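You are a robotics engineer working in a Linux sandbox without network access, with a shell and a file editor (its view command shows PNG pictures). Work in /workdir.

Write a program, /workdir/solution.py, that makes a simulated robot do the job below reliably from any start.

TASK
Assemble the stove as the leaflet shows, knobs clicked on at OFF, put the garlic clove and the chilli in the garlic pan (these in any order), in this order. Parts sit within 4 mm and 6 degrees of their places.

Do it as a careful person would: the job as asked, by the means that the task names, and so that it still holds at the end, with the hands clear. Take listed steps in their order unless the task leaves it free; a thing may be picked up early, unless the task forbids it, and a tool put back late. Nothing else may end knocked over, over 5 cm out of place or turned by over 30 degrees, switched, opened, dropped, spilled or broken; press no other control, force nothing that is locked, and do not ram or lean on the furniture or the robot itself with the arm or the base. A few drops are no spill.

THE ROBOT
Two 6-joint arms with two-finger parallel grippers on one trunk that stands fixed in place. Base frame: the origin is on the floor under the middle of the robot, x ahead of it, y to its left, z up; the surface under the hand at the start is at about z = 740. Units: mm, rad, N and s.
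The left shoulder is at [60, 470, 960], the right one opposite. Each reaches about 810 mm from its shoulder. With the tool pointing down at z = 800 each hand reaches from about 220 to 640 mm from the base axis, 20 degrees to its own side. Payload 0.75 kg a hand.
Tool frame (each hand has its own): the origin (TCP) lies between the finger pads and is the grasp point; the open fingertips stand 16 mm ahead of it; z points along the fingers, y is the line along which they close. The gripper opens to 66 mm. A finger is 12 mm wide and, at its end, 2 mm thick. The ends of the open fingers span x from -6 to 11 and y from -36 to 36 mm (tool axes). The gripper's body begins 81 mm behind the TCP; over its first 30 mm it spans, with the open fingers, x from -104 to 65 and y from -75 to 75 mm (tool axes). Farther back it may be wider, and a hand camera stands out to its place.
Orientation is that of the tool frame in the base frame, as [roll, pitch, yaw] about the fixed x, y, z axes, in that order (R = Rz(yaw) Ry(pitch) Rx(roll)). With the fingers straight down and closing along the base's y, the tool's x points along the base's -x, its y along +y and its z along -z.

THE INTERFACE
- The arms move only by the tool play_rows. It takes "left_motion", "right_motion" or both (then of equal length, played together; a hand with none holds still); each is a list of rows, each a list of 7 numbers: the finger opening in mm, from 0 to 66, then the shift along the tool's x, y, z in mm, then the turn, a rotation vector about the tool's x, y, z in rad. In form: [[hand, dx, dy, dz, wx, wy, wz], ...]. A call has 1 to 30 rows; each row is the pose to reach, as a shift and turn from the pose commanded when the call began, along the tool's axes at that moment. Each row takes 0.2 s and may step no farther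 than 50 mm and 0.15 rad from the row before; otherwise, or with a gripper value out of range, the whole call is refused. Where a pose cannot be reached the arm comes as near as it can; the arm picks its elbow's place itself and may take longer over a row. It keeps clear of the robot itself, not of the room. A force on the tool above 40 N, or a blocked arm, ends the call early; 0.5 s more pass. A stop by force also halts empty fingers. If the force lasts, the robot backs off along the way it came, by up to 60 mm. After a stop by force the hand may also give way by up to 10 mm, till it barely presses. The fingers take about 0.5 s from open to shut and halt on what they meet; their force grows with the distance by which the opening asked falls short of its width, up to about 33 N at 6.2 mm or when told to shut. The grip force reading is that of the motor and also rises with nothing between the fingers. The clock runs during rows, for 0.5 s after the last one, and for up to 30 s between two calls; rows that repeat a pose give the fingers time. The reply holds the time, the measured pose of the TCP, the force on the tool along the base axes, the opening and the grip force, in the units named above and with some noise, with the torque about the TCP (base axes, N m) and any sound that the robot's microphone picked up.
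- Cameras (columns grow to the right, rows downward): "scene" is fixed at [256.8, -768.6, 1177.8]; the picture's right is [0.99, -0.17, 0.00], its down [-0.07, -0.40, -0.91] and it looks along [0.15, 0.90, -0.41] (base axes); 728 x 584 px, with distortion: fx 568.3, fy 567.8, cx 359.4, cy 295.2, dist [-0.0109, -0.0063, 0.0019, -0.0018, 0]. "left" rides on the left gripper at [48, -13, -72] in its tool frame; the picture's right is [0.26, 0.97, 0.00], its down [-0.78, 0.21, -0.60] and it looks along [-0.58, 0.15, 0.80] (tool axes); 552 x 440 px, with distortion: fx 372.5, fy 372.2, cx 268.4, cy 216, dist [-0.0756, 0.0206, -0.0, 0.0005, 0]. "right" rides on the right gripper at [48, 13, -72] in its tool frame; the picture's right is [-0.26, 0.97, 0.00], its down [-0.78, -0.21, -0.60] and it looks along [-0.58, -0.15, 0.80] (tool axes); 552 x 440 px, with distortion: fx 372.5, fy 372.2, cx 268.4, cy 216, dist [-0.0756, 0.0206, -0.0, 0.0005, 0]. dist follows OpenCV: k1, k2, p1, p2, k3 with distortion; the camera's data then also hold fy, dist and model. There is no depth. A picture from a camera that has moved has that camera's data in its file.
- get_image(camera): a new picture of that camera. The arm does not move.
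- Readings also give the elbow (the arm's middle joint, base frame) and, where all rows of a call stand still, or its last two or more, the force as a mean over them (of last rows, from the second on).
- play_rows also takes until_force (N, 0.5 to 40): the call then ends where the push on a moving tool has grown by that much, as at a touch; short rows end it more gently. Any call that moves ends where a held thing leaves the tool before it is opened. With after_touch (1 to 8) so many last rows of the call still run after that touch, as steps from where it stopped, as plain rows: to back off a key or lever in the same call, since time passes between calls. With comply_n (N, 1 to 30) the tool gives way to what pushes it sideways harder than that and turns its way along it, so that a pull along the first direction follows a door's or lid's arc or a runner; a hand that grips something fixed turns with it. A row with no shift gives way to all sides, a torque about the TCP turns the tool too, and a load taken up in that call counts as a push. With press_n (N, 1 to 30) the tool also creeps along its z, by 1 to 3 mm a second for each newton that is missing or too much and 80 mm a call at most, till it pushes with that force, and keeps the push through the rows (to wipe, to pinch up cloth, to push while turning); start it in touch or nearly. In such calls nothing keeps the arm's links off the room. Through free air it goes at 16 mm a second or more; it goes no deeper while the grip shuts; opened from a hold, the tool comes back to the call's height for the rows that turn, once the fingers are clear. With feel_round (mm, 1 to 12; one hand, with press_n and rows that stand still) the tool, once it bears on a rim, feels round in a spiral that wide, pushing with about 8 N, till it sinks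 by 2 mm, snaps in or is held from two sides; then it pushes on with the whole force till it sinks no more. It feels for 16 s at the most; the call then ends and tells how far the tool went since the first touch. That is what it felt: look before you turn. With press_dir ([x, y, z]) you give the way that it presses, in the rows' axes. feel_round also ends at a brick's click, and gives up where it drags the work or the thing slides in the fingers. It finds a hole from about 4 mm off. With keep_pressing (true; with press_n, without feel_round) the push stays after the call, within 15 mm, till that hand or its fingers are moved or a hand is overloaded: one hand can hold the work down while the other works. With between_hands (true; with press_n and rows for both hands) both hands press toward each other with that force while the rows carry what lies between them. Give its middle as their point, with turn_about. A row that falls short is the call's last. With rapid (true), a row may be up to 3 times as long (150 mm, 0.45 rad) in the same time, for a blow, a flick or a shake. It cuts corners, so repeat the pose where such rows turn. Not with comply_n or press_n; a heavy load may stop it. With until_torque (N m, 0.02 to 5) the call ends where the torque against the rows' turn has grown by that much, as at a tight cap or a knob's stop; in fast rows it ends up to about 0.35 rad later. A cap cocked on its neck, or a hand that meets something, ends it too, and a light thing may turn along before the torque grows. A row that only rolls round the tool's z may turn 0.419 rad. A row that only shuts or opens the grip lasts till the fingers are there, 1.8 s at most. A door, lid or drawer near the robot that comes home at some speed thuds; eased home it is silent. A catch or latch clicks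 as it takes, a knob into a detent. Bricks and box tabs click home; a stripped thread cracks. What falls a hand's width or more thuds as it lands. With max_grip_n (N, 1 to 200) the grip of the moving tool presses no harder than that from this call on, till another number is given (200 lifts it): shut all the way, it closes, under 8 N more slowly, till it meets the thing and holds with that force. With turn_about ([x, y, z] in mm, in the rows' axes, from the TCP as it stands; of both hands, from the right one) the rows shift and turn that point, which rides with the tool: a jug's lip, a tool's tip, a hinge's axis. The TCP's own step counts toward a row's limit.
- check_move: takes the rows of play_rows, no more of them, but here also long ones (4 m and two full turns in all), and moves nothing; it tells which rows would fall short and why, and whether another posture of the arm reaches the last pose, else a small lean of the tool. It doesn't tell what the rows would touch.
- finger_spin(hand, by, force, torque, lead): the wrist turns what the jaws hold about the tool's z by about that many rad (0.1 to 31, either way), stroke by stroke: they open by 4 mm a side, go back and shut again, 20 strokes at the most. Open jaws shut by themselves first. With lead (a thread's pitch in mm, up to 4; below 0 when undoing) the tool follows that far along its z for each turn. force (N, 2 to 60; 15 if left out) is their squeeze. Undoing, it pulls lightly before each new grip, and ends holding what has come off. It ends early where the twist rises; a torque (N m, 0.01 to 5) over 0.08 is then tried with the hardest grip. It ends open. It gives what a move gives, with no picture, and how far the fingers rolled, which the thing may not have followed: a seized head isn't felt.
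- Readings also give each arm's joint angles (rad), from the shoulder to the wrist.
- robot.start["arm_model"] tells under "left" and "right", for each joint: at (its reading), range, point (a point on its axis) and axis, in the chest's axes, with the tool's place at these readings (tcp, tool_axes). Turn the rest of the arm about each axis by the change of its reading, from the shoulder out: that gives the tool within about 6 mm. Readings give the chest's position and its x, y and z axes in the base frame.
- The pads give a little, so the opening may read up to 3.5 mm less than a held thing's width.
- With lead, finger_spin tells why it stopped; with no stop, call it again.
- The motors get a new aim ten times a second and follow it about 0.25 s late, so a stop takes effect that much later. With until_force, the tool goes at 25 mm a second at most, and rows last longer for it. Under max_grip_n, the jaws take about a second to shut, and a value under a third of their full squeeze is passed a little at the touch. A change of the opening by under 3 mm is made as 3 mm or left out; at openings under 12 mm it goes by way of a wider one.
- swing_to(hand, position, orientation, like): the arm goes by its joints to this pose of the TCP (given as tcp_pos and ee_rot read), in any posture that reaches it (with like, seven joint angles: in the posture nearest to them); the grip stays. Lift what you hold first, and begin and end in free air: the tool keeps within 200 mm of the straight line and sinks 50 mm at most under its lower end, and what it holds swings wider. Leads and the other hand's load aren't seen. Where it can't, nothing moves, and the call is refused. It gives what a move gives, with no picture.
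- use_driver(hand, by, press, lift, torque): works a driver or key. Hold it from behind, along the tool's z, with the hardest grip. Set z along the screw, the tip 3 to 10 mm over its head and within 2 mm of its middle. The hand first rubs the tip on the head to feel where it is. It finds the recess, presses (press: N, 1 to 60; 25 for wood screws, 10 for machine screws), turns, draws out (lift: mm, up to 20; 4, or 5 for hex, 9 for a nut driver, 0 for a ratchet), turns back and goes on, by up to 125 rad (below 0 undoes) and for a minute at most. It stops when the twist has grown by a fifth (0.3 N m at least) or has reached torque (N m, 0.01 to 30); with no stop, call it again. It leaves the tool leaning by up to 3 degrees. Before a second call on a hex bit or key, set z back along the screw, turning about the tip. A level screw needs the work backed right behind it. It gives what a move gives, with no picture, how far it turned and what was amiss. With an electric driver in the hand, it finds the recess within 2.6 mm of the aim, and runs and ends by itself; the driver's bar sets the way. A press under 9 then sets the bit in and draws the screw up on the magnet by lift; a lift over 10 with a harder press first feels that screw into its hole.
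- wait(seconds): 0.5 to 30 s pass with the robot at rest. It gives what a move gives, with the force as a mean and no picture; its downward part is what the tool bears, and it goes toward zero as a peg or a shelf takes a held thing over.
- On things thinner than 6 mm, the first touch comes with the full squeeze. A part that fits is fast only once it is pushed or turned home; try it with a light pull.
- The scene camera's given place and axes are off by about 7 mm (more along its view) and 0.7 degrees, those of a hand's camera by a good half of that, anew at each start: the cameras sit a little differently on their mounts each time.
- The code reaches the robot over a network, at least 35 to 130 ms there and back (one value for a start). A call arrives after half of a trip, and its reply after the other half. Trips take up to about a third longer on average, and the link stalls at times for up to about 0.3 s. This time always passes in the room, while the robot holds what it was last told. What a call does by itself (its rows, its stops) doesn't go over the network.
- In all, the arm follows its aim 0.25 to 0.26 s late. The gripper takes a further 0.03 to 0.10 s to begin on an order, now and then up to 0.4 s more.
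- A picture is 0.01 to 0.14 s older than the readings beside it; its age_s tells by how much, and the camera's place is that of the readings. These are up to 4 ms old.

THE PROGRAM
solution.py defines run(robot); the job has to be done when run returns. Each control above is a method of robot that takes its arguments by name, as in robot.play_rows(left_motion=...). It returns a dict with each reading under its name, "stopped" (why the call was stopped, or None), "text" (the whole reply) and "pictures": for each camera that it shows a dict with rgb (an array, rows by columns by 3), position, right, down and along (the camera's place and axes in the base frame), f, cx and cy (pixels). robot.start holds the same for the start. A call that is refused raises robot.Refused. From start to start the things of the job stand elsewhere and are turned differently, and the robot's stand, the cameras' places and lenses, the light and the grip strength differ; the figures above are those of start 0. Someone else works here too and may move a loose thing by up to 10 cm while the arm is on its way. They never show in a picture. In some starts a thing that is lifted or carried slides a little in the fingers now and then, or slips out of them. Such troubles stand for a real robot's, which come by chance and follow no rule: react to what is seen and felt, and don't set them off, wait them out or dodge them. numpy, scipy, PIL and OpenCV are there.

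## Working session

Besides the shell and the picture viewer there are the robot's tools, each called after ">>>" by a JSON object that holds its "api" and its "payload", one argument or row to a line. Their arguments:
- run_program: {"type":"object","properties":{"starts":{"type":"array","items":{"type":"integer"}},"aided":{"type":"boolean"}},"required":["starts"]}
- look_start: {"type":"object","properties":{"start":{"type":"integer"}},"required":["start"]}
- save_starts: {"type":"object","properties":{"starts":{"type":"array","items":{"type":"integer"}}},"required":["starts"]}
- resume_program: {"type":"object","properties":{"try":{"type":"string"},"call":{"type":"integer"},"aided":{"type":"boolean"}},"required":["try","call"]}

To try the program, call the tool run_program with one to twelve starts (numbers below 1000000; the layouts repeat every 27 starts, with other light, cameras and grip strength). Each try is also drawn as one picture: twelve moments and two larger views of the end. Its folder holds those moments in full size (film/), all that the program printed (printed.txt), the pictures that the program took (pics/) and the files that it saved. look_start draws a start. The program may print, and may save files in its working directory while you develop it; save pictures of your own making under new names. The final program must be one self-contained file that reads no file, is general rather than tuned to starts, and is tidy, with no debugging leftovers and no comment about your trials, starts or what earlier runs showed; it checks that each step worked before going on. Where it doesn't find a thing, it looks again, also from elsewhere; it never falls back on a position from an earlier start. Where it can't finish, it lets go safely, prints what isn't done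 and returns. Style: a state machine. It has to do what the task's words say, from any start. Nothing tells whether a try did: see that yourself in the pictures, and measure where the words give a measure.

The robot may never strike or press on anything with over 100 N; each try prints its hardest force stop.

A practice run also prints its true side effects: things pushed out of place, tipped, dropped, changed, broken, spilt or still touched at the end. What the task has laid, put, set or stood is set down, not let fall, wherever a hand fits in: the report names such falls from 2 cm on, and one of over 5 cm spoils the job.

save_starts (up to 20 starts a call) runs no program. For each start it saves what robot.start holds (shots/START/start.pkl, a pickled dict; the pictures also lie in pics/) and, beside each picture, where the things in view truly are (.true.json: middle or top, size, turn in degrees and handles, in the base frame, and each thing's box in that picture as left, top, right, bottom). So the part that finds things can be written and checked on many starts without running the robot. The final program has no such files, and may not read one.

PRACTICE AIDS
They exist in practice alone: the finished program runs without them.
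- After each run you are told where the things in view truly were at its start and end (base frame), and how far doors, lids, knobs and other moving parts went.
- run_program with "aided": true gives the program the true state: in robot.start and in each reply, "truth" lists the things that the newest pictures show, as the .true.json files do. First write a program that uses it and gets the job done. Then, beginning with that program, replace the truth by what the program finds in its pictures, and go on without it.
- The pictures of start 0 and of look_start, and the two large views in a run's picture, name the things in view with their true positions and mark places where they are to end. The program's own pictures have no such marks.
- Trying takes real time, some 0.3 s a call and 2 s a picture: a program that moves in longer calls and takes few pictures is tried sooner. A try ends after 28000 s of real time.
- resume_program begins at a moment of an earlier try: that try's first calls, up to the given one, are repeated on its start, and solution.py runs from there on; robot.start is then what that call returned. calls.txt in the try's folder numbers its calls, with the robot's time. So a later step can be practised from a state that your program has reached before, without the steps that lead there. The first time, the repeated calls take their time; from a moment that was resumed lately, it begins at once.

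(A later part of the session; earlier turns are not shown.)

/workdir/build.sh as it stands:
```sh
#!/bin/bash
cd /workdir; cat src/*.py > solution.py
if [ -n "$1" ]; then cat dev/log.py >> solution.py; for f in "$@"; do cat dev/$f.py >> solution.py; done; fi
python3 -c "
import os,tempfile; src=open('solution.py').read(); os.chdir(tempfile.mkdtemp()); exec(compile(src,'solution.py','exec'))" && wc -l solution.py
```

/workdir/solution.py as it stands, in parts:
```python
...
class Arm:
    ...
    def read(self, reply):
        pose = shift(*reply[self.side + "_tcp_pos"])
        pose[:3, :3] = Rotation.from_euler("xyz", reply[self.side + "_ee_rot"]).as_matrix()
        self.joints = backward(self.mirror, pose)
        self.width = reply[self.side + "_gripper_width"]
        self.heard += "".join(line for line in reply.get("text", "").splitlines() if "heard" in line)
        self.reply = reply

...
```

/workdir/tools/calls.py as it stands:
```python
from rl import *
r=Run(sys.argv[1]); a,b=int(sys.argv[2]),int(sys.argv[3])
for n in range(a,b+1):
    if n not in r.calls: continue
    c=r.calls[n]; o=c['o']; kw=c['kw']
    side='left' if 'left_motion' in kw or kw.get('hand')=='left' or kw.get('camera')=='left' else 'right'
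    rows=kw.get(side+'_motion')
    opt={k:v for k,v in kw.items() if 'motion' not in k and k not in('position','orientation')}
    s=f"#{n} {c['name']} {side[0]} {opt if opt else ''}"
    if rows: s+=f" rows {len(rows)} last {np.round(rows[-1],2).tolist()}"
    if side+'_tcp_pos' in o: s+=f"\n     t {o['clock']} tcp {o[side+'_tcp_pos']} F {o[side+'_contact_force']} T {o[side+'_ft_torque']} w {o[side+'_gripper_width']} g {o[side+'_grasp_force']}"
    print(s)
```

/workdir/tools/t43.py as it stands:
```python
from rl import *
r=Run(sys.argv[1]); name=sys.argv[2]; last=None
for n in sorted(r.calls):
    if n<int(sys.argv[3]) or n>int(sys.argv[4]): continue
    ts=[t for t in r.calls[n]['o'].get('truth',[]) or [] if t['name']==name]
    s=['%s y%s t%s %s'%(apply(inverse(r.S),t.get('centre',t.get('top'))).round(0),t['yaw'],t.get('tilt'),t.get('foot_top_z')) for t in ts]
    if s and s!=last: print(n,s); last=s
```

```bash
cd /workdir; ls; ls runs | tail -20; grep -E "OFFSET|CHECK|CENTRE|RELOCATE" runs/032_start6/out.txt | head -40; cd tools; OMP_NUM_THREADS=1 python t43.py 32_6 "table stove body" 0 300 | head -40
```

```text
body.py
body1.py
body2.py
build.sh
dev
pics
runs
shots
solution.py
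src
start0
tools
view
029_start111
029_start112
029_start113
029_start114
029_start115
029_start123
029_start126
029_start131
029_start133
030_start114
031_start15
031_start18
031_start23
031_start4
032_start15
032_start18
032_start23
032_start31
032_start4
032_start6
OFFSET (36.7 143.5 792.2|0.0 0.0 64)
#149 RELOCATE False (384.3 237.3 0.0|0.0 0.0 6)
   CHECK FAILED CENTRE 4.09
#157 CENTRE CHECK (35.0 130.0 792.2|0.0 0.0 0)
   CHECK done 0.27
OFFSET (22.6 -128.4 792.2|0.0 0.0 28)
   CHECK done 0.63
1 ['[  0.   0. 780.] y-89.0 t0 [740.0, 821.0]']
200 ['[  1.  -0. 780.] y-89.0 t0 [740.0, 821.0]']
201 ['[  1.   1. 780.] y-89.0 t0 [740.0, 821.0]']
202 ['[  2.   2. 780.] y-89.0 t0 [740.0, 821.0]']
```

```bash
cd /workdir/tools; OMP_NUM_THREADS=1 python calls.py 32_6 190 208; cd ..; sed -n '/#157/,$p' runs/032_start6/out.txt | head -40; cat dev/offset.py
```

```text
#190 get_image r {'camera': 'right'}
#191 play_rows r  rows 3 last [0.0, -15.11, 20.58, 6.55, -0.01, 0.03, 0.03]
     t 443.3 tcp [357.8, 84.7, 879.6] F [0.2, -1.3, 1.4] T [-0.04, 0.11, 0.05] w 7.1 g 32.8
#192 play_rows r  rows 3 last [0.0, -4.1, 15.69, 9.22, 0.0, -0.01, -0.0]
     t 444.5 tcp [356.2, 82.2, 865.4] F [-0.3, -0.7, 3.2] T [-0.04, -0.02, -0.07] w 7.1 g 33.0
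#193 play_rows r  rows 2 last [0.0, 3.28, 1.65, 2.59, -0.01, 0.01, -0.01]
     t 445.6 tcp [355.8, 80.9, 862.1] F [-1.1, -1.4, 2.0] T [0.01, 0.05, 0.08] w 7.1 g 33.3
#194 play_rows r  rows 2 last [0.0, -5.46, 9.73, 3.5, 0.0, -0.01, 0.0]
     t 446.6 tcp [354.5, 79.7, 855.2] F [0.1, -1.3, 3.6] T [0.07, -0.14, -0.08] w 7.1 g 33.4
#195 play_rows r  rows 2 last [0.0, 2.2, -0.72, 1.67, -0.0, 0.0, -0.0]
     t 447.6 tcp [354.4, 79.6, 854.8] F [-2.2, -2.7, 3.7] T [0.09, -0.21, -0.17] w 7.1 g 33.6
#196 play_rows r  rows 2 last [0.0, -0.41, 1.96, 1.01, -0.0, -0.0, -0.0]
     t 448.7 tcp [353.5, 79.0, 851.3] F [-1.8, -7.2, 3.0] T [0.38, -0.23, -0.06] w 7.4 g 32.3
#197 get_image r {'camera': 'right'}
#198 play_rows r  rows 2 last [0.0, 2.15, -5.68, 0.81, 0.01, -0.02, 0.02]
     t 453.5 tcp [352.9, 79.0, 848.5] F [-6.5, -7.0, 4.9] T [0.05, -0.3, -0.35] w 7.8 g 32.7
#199 play_rows r  rows 2 last [0.0, -1.95, 0.79, 4.87, 0.0, -0.01, -0.02]
     t 454.6 tcp [352.3, 79.4, 845.9] F [-12.7, -17.8, 7.9] T [0.18, -0.22, -0.45] w 7.8 g 32.9
#200 play_rows r  rows 2 last [0.0, 1.46, -8.92, -4.58, 0.02, -0.01, 0.01]
     t 455.6 tcp [352.1, 79.9, 845.6] F [-10.2, -14.4, 5.1] T [0.03, -0.19, -0.39] w 7.8 g 33.2
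#201 play_rows r  rows 2 last [0.0, 0.72, -1.26, 1.0, 0.0, -0.0, -0.0]
     t 456.6 tcp [353.7, 80.8, 845.8] F [-10.4, -13.7, 4.2] T [0.02, -0.23, -0.49] w 7.8 g 32.9
#202 play_rows r  rows 2 last [0.0, 1.07, 2.41, 1.3, -0.0, 0.0, 0.0]
     t 457.7 tcp [354.4, 81.0, 846.3] F [-10.3, -13.1, 5.2] T [0.09, -0.06, -0.3] w 7.8 g 33.1
#203 play_rows r  rows 4 last [0.0, -9.53, 22.37, 8.72, -0.01, -0.0, -0.02]
     t 459.1 tcp [358.2, 85.4, 841.3] F [-0.1, -2.3, 4.9] T [0.37, -0.32, -0.12] w 7.8 g 33.2
#204 play_rows r  rows 4 last [0.0, 1.8, 5.05, 1.75, -0.01, 0.01, 0.01]
     t 460.6 tcp [358.2, 83.5, 837.1] F [-0.2, 1.3, 4.8] T [0.36, -0.21, 0.14] w 8.1 g 33.0
#205 play_rows r {'max_grip_n': 200.0} rows 4 last [18.0, 2.09, -19.02, -7.97, 0.04, -0.01, 0.01]
     t 462.0 tcp [357.5, 81.9, 832.9] F [-0.1, 0.0, -1.8] T [-0.05, -0.04, -0.02] w 18.0 g 0.1
#206 play_rows r  rows 2 last [24.0, -0.91, 1.06, -7.32, -0.0, 0.0, 0.0]
     t 463.0 tcp [353.7, 82.2, 834.1] F [2.3, 6.7, -3.7] T [0.05, 0.01, 0.03] w 23.9 g 0.2
#207 play_rows r  rows 2 last [30.0, 0.0, -1.53, -1.34, 0.0, -0.01, -0.0]
     t 464.1 tcp [351.9, 81.5, 835.4] F [2.5, 7.1, -2.5] T [-0.09, 0.02, -0.05] w 30.1 g 0.1
#208 play_rows r  rows 2 last [36.0, 0.15, 0.7, -4.6, 0.0, 0.01, -0.0]
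     t 465.1 tcp [351.7, 78.3, 837.5] F [1.6, 3.9, -2.8] T [0.06, 0.0, 0.0] w 36.0 g 0.0
#157 CENTRE CHECK (35.0 130.0 792.2|0.0 0.0 0)
   #165 track d[-0.1  0.3  0. ] 0.91 (35.0 130.6 793.1|0.2 -0.0 0) was (0.0 -0.6 -0.9|0.0 0.0 -0) T(36 130 805|0 -30)
   CHECK done 0.27
#165 PLAN -> State.REVIEW drip bowl in the small well
#166 REVIEW PLAN None
#165 t=381 PLAN drip bowl in the small well try 1 right cost 3.2 tilt 46 from (189.1 -378.3 744.1|0.1 0.3 -0) to (35.0 -130.0 792.2|0.0 0.0 30) 
   #168 track d[0. 0. 0.] NONE 0.17 (189.1 -378.3 744.1|0.1 0.3 -0) T(126 -383 757|0 -89)
  #171 EXAMINE g0 0.91 mid(127 -383 756) lean 0 -> g0 0.91 mid(128 -383 757) lean 0 T(126 -383 757|0 -89)
#169 SEEK PLAN (127.7 -382.7 743.0|-0.0 -0.4 -0)
#177 t=409 PLAN drip bowl in the small well try 2 right cost 3.7 tilt 47 from (127.7 -382.7 743.0|-0.0 -0.4 -0) to (35.0 -130.0 792.2|0.0 0.0 30) 
   #180 track d[0. 0. 0.] 0.94 (127.0 -381.5 744.3|-0.3 -0.0 -0) was (0.8 -1.2 -1.2|-0.0 -0.4 0) T(126 -383 757|0 -89)
   #187 grasp CARRY w 10.2 32.7 (-0.1 1.7 -0.4|0.1 -0.2 0)
   #190 load d[0. 0. 0.] 0.50 UNSEEN slid (-13.0 -1.4 -26.3|21.7 5.2 -1) at (31.3 -130.7 845.3|16.7 16.0 29) T(36 -131 858|23 -57) w 7.1
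OFFSET (22.6 -128.4 792.2|0.0 0.0 28)
     #191 bring 61: (7.3 8.3 61.2|-0.1 -0.1 0) [0.2, -1.3, 1.4]
     #193 bring 43: (5.6 4.3 43.8|-0.1 -0.1 -0) [-1.1, -1.4, 2.0]
     #196 bring 33: (3.3 2.4 32.8|0.1 -0.0 -0) [-1.8, -7.2, 3.0]
   #197 load d[0. 0. 0.] 0.67 UNSEEN slid (-9.4 -1.8 -15.4|13.0 3.8 -1) at (17.9 -131.6 809.7|10.0 9.4 26) T(22 -130 823|14 -60) w 7.4
     #202 bring 30: (1.4 2.7 28.7|0.3 -0.0 0) [-10.3, -13.1, 5.2]
     #203 bring 16: (5.0 8.4 25.8|-0.9 -1.2 1) [-0.1, -2.3, 4.9]
     #204 bring 14: (5.4 5.9 21.3|-0.8 -0.9 1) [-0.2, 1.3, 4.8]
   #214 track d[-1.5 -1.6 -0.2] 0.93 (34.9 -127.9 792.7|0.4 0.4 28) was (-6.8 5.5 -0.5|0.0 0.0 0) T(37 -126 805|0 -60)
   CHECK done 0.63
#214 PLAN -> State.REVIEW None
   #216 track d[-0.1 -0.7 -0.3] 0.92 (35.6 131.3 792.7|0.4 -0.1 0) was (-0.7 -0.7 0.4|0.2 -0.0 -0) T(37 132 805|0 -29)
   #218 track d[-1.5 -1.5 -0.3] 0.99 (35.0 -128.0 792.7|0.0 0.2 28) was (-0.2 0.1 -0.0|0.4 0.4 -0) T(37 -126 805|0 -60)
#215 REVIEW FINISH (35.0 -128.0 792.7|0.0 0.2 28)
JUDGE BAD large burner head [-145. -461.  -41.] yaw 0 tilt 0; small burner head [ 189. -372.  -41.] yaw 0 tilt 0; large burner cap [ -46. -625.  -78.] yaw 0 tilt 0; small burner cap [-146. -281.  -78.] yaw 0 tilt 0; pan support [-64. 248. -66.] yaw -1 tilt 0; pan support [137. 489. -66.] yaw -3 tilt 0; stove knob [  -9. -616.  -67.] yaw 24 tilt 0; stove knob [  -9. -356.  -67.] yaw 24 tilt 0; stirring spoon [ 134. -563.  -59.] yaw -1 tilt 0; pan [ 240.  123. -104.] yaw 31 tilt None; garlic clove [  25. -369. -103.] yaw 0 tilt 0; chilli [ 110. -369. -104.] yaw 0 tilt 0 worst 631.4 stove [2. 2.] t=491
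cpu 96
RNG = np.random.default_rng(int(time.time() * 1000)); OFF = set()
_set_down = Job.set_down
def set_down(self):
    if self.step.kind.rim and self.move.place.exact and self.step not in OFF:
        OFF.add(self.step); a = RNG.uniform(0, 6.28); d = RNG.uniform(12, 17)
        self.move.goal = moved(self.move.goal, (d * np.cos(a), d * np.sin(a), 0)) @ turn(z=RNG.uniform(-0.15, 0.15)); note("OFFSET", P(self.move.goal))
    return _set_down(self)
Job.set_down = set_down
```

```bash
cd /workdir; wc -l src/*.py; cat src/i_job.py
```

```text
   146 src/a_geometry.py
   316 src/b_vision.py
    66 src/c_stove.py
   205 src/d_arm.py
   311 src/e_parts.py
   121 src/f_scene.py
    64 src/g_setup.py
   239 src/h_plan.py
   496 src/i_job.py
  1964 total


# ---------------------------------------------------------------- the job

class State(enum.Enum):
    (CALIBRATE, SURVEY, PLAN, SEEK, APPROACH, GRASP, CARRY, SET_DOWN, CLICK, RELEASE, CHECK, CENTRE, RECOVER, REVIEW,
     FINISH) = range(15)


class Stopped(Exception):
    """A move in free air was cut short."""


SURVEY_SPOTS = {"right": [(-110, -370), (-110, -520), (30, -530), (30, -380), (170, -380), (170, -530)],
                "left": [(0, 380), (200, 380), (280, 0), (280, -170)]}
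TRAY_KINDS = (BOWL, LARGE_HEAD, SMALL_HEAD, LARGE_CAP, SMALL_CAP, KNOB, SPOON, GARLIC, CHILLI)
HUNTING_GROUND = box_points(np.arange(-160, 330, 160), np.arange(-720, 600, 160), [TABLE_Z])
CERTAIN, SURE, LIKELY = 0.76, 0.7, 0.6
HOVER, DROOP = 24.0, 35.0
CLICK_FORCES, CLICK_DEPTHS = (25, 30), (14, 28, 45)
MOST_TRIES, MOST_STOPS = 12, 20


class Job:
    """The state machine: each state is a method that returns the next state."""

    def __init__(self, robot):
        self.robot = robot
        self.arms = [Arm(robot, "left"), Arm(robot, "right")]
        self.scene = Scene()
        self.steps = leaflet()
        self.arm = self.step = self.move = self.held = self.source = None
        self.surveys = self.stops = self.setbacks = 0

    def run(self):
        state = State.CALIBRATE
        while state:
            try:
                state = getattr(self, state.name.lower())()
            except (Stopped, self.robot.Refused):
                state = State.RECOVER if state not in (State.CALIBRATE, State.FINISH) else None
            except Exception as fault:
                print(f"Fault in {state.name}: {fault!r}")
                state = State.FINISH if state is not State.FINISH else None
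        undone = [step.name for step in self.steps if not step.done]
        print("Not done: " + "; ".join(undone) if undone else "All done.")

    # ---- moving and looking

    def park(self):
        arm = self.arm
        if arm:
            home = arm.calibration.foot @ upright(330, -arm.mirror * 430, 950) @ DOWN
            self.travel(arm, home)
            self.arm = None

    def travel(self, arm, goal):
        """Brings the arm to the goal, the other one being out of the way."""
        if self.arm is not arm:
            self.park()
            self.arm = arm
        arm.synchronise()
        arm.drift = np.eye(4)
        load = self.load() if self.held is not None else None
        if not arm.follow(route(arm, self.scene, goal, load, 22 + 12 * self.setbacks)):
            raise Stopped

    def load(self):
        self.step.thing.pose = self.arm.pose @ self.held
        return self.step.thing

    def look(self, corrected=True):
        """A view from the working arm, whose own pose may be corrected by the stove where that shows."""
        arm = self.arm
        view = arm.view(arm.picture(), arm.joints)
        if self.held is not None:
            self.load()
        near = np.linalg.norm(LETTERING.points - view.pose[:3, 3], axis=1) < 190
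        match = self.bare(view).locate(STOVE + LETTERING[near], (0.8, 0.8, 0.6, 0.003, 0.003, 0.003), (6, 4, 2.5, 2))
        if corrected and match.visible.sum() > 25 and match.found > 0.75:
            arm.drift = match.pose @ inverse(view.pose) @ arm.drift
            view.pose = match.pose
        return view

    def bare(self, view):
        """The view without the things that lie on the stove or above it."""
        return view.without(hull for thing in self.scene.things if thing.pose[2, 3] > TRAY_Z + 25
                            for hull in thing.hulls())

    def relocate(self):
        """Looks whether the stove has been shifted; if so the frame follows it, and True is given."""
        views = [self.look_at((x, y, TOP_Z), 260, swing, self.arms[:1], False)
                 for x, y, swing in ((-80, -160, 0.0), (-80, 170, 0.0), (80, -170, 0.6), (80, 170, 0.6))]
        match = fit([self.bare(view) for view in views if view], STOVE, np.eye(4), (8, 8, 1e-3, 1e-5, 1e-5, 0.03),
                    (30, 18, 10, 5, 2.5))
        if match.found < 0.65 or np.abs(apply(match.pose, OUTLINE.points) - OUTLINE.points).max() < 1.5:
            return False
        back = inverse(match.pose)
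        for arm in self.arms:
            arm.calibration.start_from(back @ arm.calibration.origin)
        self.scene.to_base = self.scene.to_base @ match.pose
        for thing in self.scene.things:
            if thing.pose[2, 3] < TRAY_Z + 25 or thing is self.step.thing:
                thing.pose = back @ thing.pose
        return True

    def look_at(self, target, distance, swing=0.0, arms=None, corrected=True, exposed=False):
        """A view of the target from whichever arm can take it, or None."""
        for arm in arms or sorted(self.arms, key=lambda arm: np.linalg.norm(arm.shoulder - target)):
            pose = viewpoint(arm, self.scene, np.array(target, float), distance, swing, exposed=exposed)
            if pose is not None:
                arm.opening = OPEN
                self.travel(arm, pose)
                return self.look(corrected)
        return None

    def note_things(self, view, kinds, centre, radius):
        """Adds to the scene what the view shows of these kinds, standing on the table or on the stove."""
        for kind in kinds:
            for level in kind.levels:
                for thing in kind.candidates(view, (centre[0], centre[1], level), radius):
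                    if thing.merit > LIKELY and abs(self.scene.floor(thing.pose[:3, 3]) - level) < 15:
                        self.scene.add(thing)

    def missing(self):
        """The kinds of which fewer things are known than the job needs."""
        kinds = [step.kind for step in self.steps]
        known = [thing.kind.name for thing in self.scene.things if thing.headed]
        return [kind for kind in dict.fromkeys(kinds) if known.count(kind.name) < kinds.count(kind)]

    def guesses(self, view, centre, radius):
        """What in the view may be the step's thing, in any of its guises; the best first."""
        things = [thing for guise in self.step.kind.guises for thing in guise.candidates(view, centre, radius)]
        return sorted((thing for thing in things if thing.merit > 0.55 and self.scene.admits(thing)),
                      key=Thing.rank, reverse=True)

    def examine(self, guess):
        """The thing that close looks from three sides show where it was guessed to be, or None."""
        centre = np.r_[guess.middle()[:2], guess.bottom()]
        target = apply(guess.pose, guess.kind.focus)
        views = [self.look_at(target, 190 + guess.kind.radius / 2, swing, exposed=True) for swing in (0.0, 1.1, -1.1)]
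        views, things = list(filter(None, views)), []
        for view in views:
            guesses = self.guesses(view, centre, 25) + [guess]
            for guise in self.step.kind.guises:
                things += [guise.confirm(each.pose, view, views)
                           for each in [each for each in guesses if each.kind is guise][:2]]
        return max((thing for thing in things if thing.merit > CERTAIN and thing.headed and self.scene.admits(thing)),
                   key=Thing.rank, default=None)

    def verdict(self):
        """Marks the step as done if its thing sits right; otherwise gives the state that comes next for it."""
        step, offset = self.step, (self.step.thing.pose - self.step.places[0].pose)[:3, 3]
        step.done = (step.misfit(step.thing) < min(1 + 0.06 * step.nudges, 1.2)
                     and step.places[0].clicks == step.clicked)
        near = step.kind.rim and np.hypot(*offset[:2]) < 17 and offset[2] < 15 and not step.done
        step.nudges += bool(near)
        return State.CENTRE if near and (step.kind is BOWL or step.nudges % 5) else State.PLAN

    def track(self, view, thing, tilt=0.01):
        """The thing as this view shows it near its known pose, or None."""
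        kind, tilt = thing.kind, max(tilt, thing.kind.sway / 3)
        spread = (2.5, 2.5, 1.5, tilt, tilt, min(0.1, 3 / kind.radius) if kind.period else 1e-4)
        sights = [kind.near(view, thing.pose, thing.pose, spread, 40)]
        if (sights[0].merit < 0.85 or not sights[0].headed) and lean(thing.pose) < 0.15:
            sights += kind.candidates(view, thing.pose[:3, 3], 25)
        best = max(sights, key=Thing.rank)
        return best if best.merit > LIKELY and best.headed else None

    def inspect(self, step):
        """Measures where the step's thing lies, from two sides unless it is plainly right; tells whether it showed."""
        thing, kind, views = step.thing, step.kind, []
        tilt = 0.01 if kind.period else 0.04
        for swing in (0.0, 0.9, -0.9, 1.8):
            view = self.look_at(apply(thing.pose, kind.focus), 190 + kind.radius / 2, swing, self.arms)
            sight = view and self.track(view, thing, tilt)
            if sight:
                views = [view] + views * bool(np.linalg.norm((sight.pose - thing.pose)[:3, 3]) < 8)
                thing.pose = (kind.refine(views, sight.pose, (2, 2, 2, tilt, tilt, 0.03)) if views[1:] else sight).pose
                if len(views) == 2 or step.misfit(thing) < 0.7:
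                    break
        return bool(views)

    # ---- handling

    def sight_load(self):
        """Measures how the thing lies in the fingers, if it shows there."""
        view, kind, tool = self.look(), self.step.thing.kind, self.arm.pose
        pose, spread = tool @ self.held, (2.5, 1, 2, 0.012, 0.05, 0.015)
        if kind.hang:
            spread = (2, 1.5, 2.5, 0.04, 0.06, 0.04)
            droops = np.arange(0, kind.hang - slope_of(self.move.grasp) + 0.5, 0.07)
            pose = max((kind.near(view, tool, tool @ self.move.drooping(self.held, droop), spread, 10)
                        for droop in droops), key=Thing.rank).pose
        sight = kind.near(view, tool, pose, spread)
        if sight.merit > (LIKELY if kind.hang else SURE):
            self.held = inverse(tool) @ sight.pose

    def holding(self):
        return self.arm.opening == 0 and self.arm.width > max(0.8, self.step.thing.kind.width - 8)

    def resting(self):
        """The held thing's pose in the tool frame once its place bears it; one that hangs is levelled by that."""
        return self.move.drooping(self.held, 0.0) if self.step.kind.hang else self.held

    def over_goal(self, height):
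        """The tool's pose that far over its last one; a hanging thing is kept with its heel over the heel's place."""
        move, heel, offset = self.move, self.step.kind.heel, np.array([0.0, 0.0, height])
        if heel:
            heel = move.across * heel[0] + [0, 0, heel[1]]
            droop = max(0.0, min(height / np.linalg.norm(move.pivot - heel), move.droop(self.held)))
            offset[:2] = (move.goal[:3, :3] @ (apply(rocked(heel, move.across, droop), move.pivot) - move.pivot))[:2]
        return moved(move.goal, offset) @ inverse(self.resting())

    def height(self):
        return (self.arm.pose @ self.resting())[2, 3] - self.move.goal[2, 3]

    def bring(self, height, tolerance=None):
        """Moves the held thing to this height over its goal; gives the height at which it then is."""
        arm, tool = self.arm, self.over_goal(height)
        if not (arm.settle(tool, tolerance, self.held[:3, 3]) if tolerance else arm.move(tool, 5.0, free=False)):
            raise Stopped
        return self.height()

    def push(self, force, **options):
        """Presses straight down with the force; gives the height over the goal that the thing comes to."""
        arm = self.arm
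        down = arm.pose[:3, :3].T @ [0, 0, -1]
        arm.play([arm.command] * 10, press_n=force, press_dir=down.tolist(), max_grip_n=200, **options)
        height = self.height()
        arm.synchronise()
        return height

    def let_go(self, opening, overlap=0.0):
        """Opens the fingers and draws them clear; they go on opening while one of them lies under the thing."""
        arm = self.arm
        arm.synchronise()
        arm.grip(opening)
        self.held, start = None, arm.pose
        for back in np.arange(3, overlap + 1, 3):
            arm.opening = opening + 2 * back
            arm.move(start @ shift(z=-back), free=False)
        if not arm.move(start @ shift(z=-BACK), 9.0):
            raise Stopped

    def try_again(self):
        """Carries the held thing to its goal anew or, if that keeps failing, back to where it was taken."""
        self.setbacks += 1
        if self.setbacks == 3:
            self.move.place, self.move.goal = Place(self.source, tolerance=np.inf), self.source
        return State.CARRY if self.setbacks < 6 else State.FINISH

    # ---- the states

    def calibrate(self):
        """Finds the stove and fits both arms' errors to pictures of it."""
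        left, right = self.arms
        shots = {arm: [(self.robot.start["pictures"][arm.side], arm.joints)] for arm in self.arms}
        for arm in self.arms:
            arm.synchronise()
        right.move(shift(330, -330, 1000) @ DOWN)
        for count, (x, y) in enumerate(itertools.product((400, 300, 520), (150, 330))):
            left.move(aimed(left, np.array([x, y, TOP_Z]), 320, 0.4, -0.2))
            shots[left].append((left.picture(), left.joints))
            stove = find_stove([left.view(*shot) for shot in shots[left]]) if count else None
            if stove is not None:
                break
        else:
            return State.FINISH
        origin, self.scene.to_base = inverse(stove), stove
        for arm in self.arms:
            arm.calibration.start_from(origin)
            for (x, y), distance, swing, pitch in CALIBRATION_VIEWS[arm.side]:
                pose = viewpoint(arm, self.scene, np.array([x, y, TOP_Z]), distance, swing, pitch)
                if pose is not None:
                    self.travel(arm, pose)
                    shots[arm].append((arm.picture(), arm.joints))
            if calibrate(arm, shots[arm]) < 4:
                return State.FINISH
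            origin = arm.calibration.foot
        return State.SURVEY

    def survey(self):
        """Looks over the table round the stove for the things that are missing, each time from other places."""
        swing, scale = (0.0, 0.5, -0.5, 0.9)[self.surveys % 4], 1 + 0.12 * (self.surveys % 3)
        self.surveys += 1
        wanted = self.missing()
        for arm in self.arms[::-1]:
            kinds = [kind for kind in wanted if (kind in TRAY_KINDS) == (arm.side == "right") or self.surveys > 2]
            for x, y in SURVEY_SPOTS[arm.side] if kinds else ():
                view = self.look_at((x * scale, y * scale, TRAY_Z), 280 * scale, swing, [arm])
                if view:
                    self.note_things(view, kinds, (x * scale, y * scale), 190)
        return State.SURVEY if self.missing() and self.surveys < 3 else State.PLAN

    def plan(self):
        """Chooses the thing, the arm and the grasp for the first step that isn't done."""
        step = self.step = next((step for step in self.steps if not step.done), None)
        if step is None or not step.reviewed:
            return State.REVIEW
        step.tries += 1
        if step.tries > MOST_TRIES:
            return State.FINISH
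        wanted = sum(other.kind is step.kind and not other.done for other in self.steps)
        free = [thing for thing in self.scene.things if thing.kind is step.kind and thing.step is None]
        choice = [step.thing] if step.thing else sorted(free, key=Thing.rank)[-wanted:]
        if not choice:
            return State.SURVEY
        moves = {thing: plan(self.arms, self.scene, step, thing) for thing in choice if thing.headed}
        step.thing = min(choice, key=lambda thing: moves[thing].cost if moves.get(thing) else np.inf)
        step.thing.step, self.move = step, moves.get(step.thing)
        return State.APPROACH if self.move else State.SEEK

    def seek(self):
        """Looks for the step's thing, whichever way it lies: round its last place first, then farther and farther."""
        step, lost = self.step, self.step.thing
        self.scene.things.remove(lost)
        last, refuted = lost.middle(), []
        grid = sorted(HUNTING_GROUND, key=lambda spot: np.linalg.norm((spot - last)[:2]))
        for count, spot in enumerate([last] * 3 + grid[:14] + [last] * 2):
            view = self.look_at((spot[0], spot[1], self.scene.floor(spot)), 260 + step.kind.radius / 2,
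                                (0, 1.1, -1.1, 0.5, -0.5)[(count + step.tries - 1) % 5])
            levels = {*step.kind.levels, step.places[0].pose[2, 3]} if view else ()
            guesses = [guess for level in levels for guess in self.guesses(view, (spot[0], spot[1], level), 130)]
            for guess in sorted(guesses, key=Thing.rank, reverse=True)[:3]:
                if all(np.linalg.norm(guess.middle() - other.middle()) > 25 for other in refuted):
                    refuted.append(guess)
                    thing = self.examine(guess)
                    if thing:
                        step.thing, thing.step = thing, step
                        self.scene.things.append(thing)
                        step.confirmed = np.linalg.norm(thing.middle() - last) < 4
                        return self.verdict()
        return State.FINISH

    def approach(self):
        """Brings the open fingers before the thing and looks whether it is still there."""
        step, arm, thing = self.step, self.move.arm, self.step.thing
        step.picks.append((arm, thing.pose @ self.move.pick))
        arm.opening = thing.kind.opening(self.move.twist)
        self.travel(arm, thing.pose @ self.move.pick @ shift(z=-BACK))
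        sight = self.track(self.look(), thing) or step.confirmed and thing
        step.confirmed = False
        if not sight:
            return State.SEEK
        change = apply(sight.pose, thing.kind.corners) - apply(thing.pose, thing.kind.corners)
        thing.pose = sight.pose
        return State.GRASP if np.linalg.norm(change, axis=1).max() < 14 else State.PLAN

    def grasp(self):
        arm, thing, place = self.arm, self.step.thing, self.move.place
        tool, gape = thing.pose @ self.move.pick, arm.opening
        if not (arm.settle(tool @ shift(z=-24), 1.5) and arm.move(tool, 6.0, free=False)):
            raise Stopped
        if np.linalg.norm(arm.pose[:3, 3] - tool[:3, 3]) > 1.2:
            arm.move(tool, 6.0, free=False)
        before = arm.pose
        arm.grip(0, thing.kind.force)
        thing.pose = thing.pose @ turn(z=self.move.twist)
        if not self.holding() or arm.width > thing.kind.width + 6:
            self.let_go(gape)
            return State.PLAN
        self.held = inverse(before if thing.kind.hang else arm.pose) @ thing.pose
        self.held[1, 3] = inverse(self.move.grasp)[1, 3]
        self.source, self.setbacks, arm.heard = thing.pose, 0, ""
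        if abs(thing.pose[2, 3] - TRAY_Z) < 3 and lean(thing.pose) < 0.05:
            self.scene.vacated.append(thing.pose[:3, 3])
        on_spindle = place.clicks and np.linalg.norm(thing.pose[:3, 3] - place.pose[:3, 3]) < 6
        return State.CLICK if on_spindle else State.CARRY

    def carry(self):
        arm = self.arm
        if not arm.move(moved(arm.pose, (0, 0, 20)), 5.0):
            raise Stopped
        if self.step.kind.hang:
            self.held = self.move.drooping(self.held, self.step.kind.hang - slope_of(self.move.grasp))
        self.travel(arm, self.over_goal(self.move.place.entry + HOVER + DROOP * bool(self.step.kind.hang)))
        self.sight_load()
        return State.SET_DOWN if self.holding() else State.RECOVER

    def set_down(self):
        """Lines the thing up over its place and lowers it till it is borne."""
        place = self.move.place
        for height in np.arange(self.height() - 18, place.entry + 15, -18):
            self.bring(height, 2.5)
        self.bring(place.entry + 7, 1.5)
        if place.exact:
            self.sight_load()
        self.bring(place.entry + 4, 0.7 if place.exact else 1.5)
        if place.gap is not None:
            self.bring(place.gap + 3)
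            self.bring(place.gap)
            return State.RELEASE
        for aim in np.r_[np.arange(place.entry - 2, 2, -4), 0, -3, -6, -9]:
            height = self.bring(aim)
            if height - aim > (3.5 if aim > 0 else 2.2):
                break
        if place.entry and height > 3.5 and self.push(10, feel_round=4) > 3.5:
            return self.try_again()
        return State.CLICK if place.clicks else State.RELEASE

    def click(self):
        """Turns the knob to OFF if need be, and presses it harder and harder till it is heard to snap on."""
        arm = self.arm
        if abs(wrap(heading(self.load().pose) - heading(self.move.goal))) > 0.05:
            self.bring(self.height())
        for force in CLICK_FORCES:
            if "snap" not in arm.heard:
                self.push(force)
        for depth in CLICK_DEPTHS:
            if "snap" not in arm.heard and arm.in_step:
                arm.move(moved(arm.pose, (0, 0, -depth)), 1.6, free=False)
                arm.play([arm.joints - arm.sag(arm.joints)])
        self.step.clicked |= "snap" in arm.heard
        return State.RELEASE

    def release(self):
        thing, pose = self.step.thing, self.arm.pose @ self.resting()
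        thing.pose = pose if thing.kind.waist else upright(*pose[:2, 3], self.move.goal[2, 3], heading(pose))
        self.let_go(thing.kind.gape, self.move.place.overlap)
        self.setbacks = 0
        if thing.kind.waist:
            return State.SEEK
        return State.CHECK if self.move.place in self.step.places else State.PLAN

    def check(self):
        """Looks whether the thing sits in its place."""
        if not self.inspect(self.step):
            return State.SEEK
        return State.CHECK if self.step.misfit(self.step.thing) >= 1 and self.relocate() else self.verdict()

    def centre(self):
        """Presses a drip bowl home with the fingertips, or pushes the pan home with the pad of an open finger."""
        step, arm = self.step, self.arms[0]
        step.tries += 1
        planner, opening = (pan_push, PUSH_GAPE) if step.kind is PAN else (bowl_press, 0.0)
        push = planner(arm, self.scene, step.thing, step.places[0].pose)
        if push is None or step.tries > MOST_TRIES:
            return State.PLAN
        (start, end, way), arm.opening = push, opening
        self.travel(arm, start @ shift(z=-BACK))
        if not arm.settle(start @ shift(z=-18), 1.0):
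            raise Stopped
        arm.move(start, 5.0, free=False)
        extra = 0.0
        for _ in range(4):
            arm.move(moved(end, extra * way), 2.0, free=False)
            lack = (apply(end, TIPS_Z * UP) - apply(arm.pose, TIPS_Z * UP)) @ way
            extra = min(extra + lack, 6.0)
            if lack < 0.5:
                break
        arm.synchronise()
        arm.move(moved(arm.pose, -4 * way), free=False)
        arm.move(arm.pose @ shift(z=-BACK), 9.0)
        step.thing.pose = step.places[0].pose.copy()
        return State.CHECK

    def recover(self):
        """After a stop: a thing still held is carried anew, a lost one is sought."""
        self.stops += 1
        if self.stops > MOST_STOPS:
            return State.FINISH
        if self.held is not None and self.holding():
            return self.try_again()
        lost = self.held is not None and self.load()
        self.setbacks = 0 if lost else min(self.setbacks + 1, 3)
        self.let_go(lost.kind.gape if lost else self.arm.opening)
        if not lost:
            self.relocate()
        return State.SEEK if lost else State.PLAN

    def review(self):
        """Looks again at the open parts that the coming step covers, or at last at all; a shifted one is done anew."""
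        coming, done = self.step, [step for step in self.steps if step.done]
        for count, step in enumerate(done):
            if (not coming or coming.covers(step)) and not any(later.covers(step) for later in done[count:]):
                self.step, seen = step, self.inspect(step)
                if not seen or step.misfit(step.thing) > 1.25:
                    step.done, step.tries = False, step.tries + 1
                    return State.CHECK if step.tries <= MOST_TRIES else State.FINISH
        if coming:
            coming.reviewed = True
        return State.PLAN if coming else State.FINISH

    def finish(self):
        """Lowers a thing still held till it touches, lets go and takes the hand away."""
        if self.held is not None:
            drop = TABLE_Z - self.load().pose[2, 3]
            self.arm.move(moved(self.arm.pose, (0, 0, drop)), 5.0, free=False, until_force=8)
            self.let_go(self.step.thing.kind.gape)
        self.park()
        return None


def run(robot):
    Job(robot).run()
```

```bash
cd /workdir; awk 'length>120' src/*.py; ./build.sh trace; python -c "import ast;ast.parse(open('solution.py').read())"; wc solution.py; cp -r src /tmp/src_v33
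```

```text
2084 solution.py
  2084  13322 110041 solution.py
```

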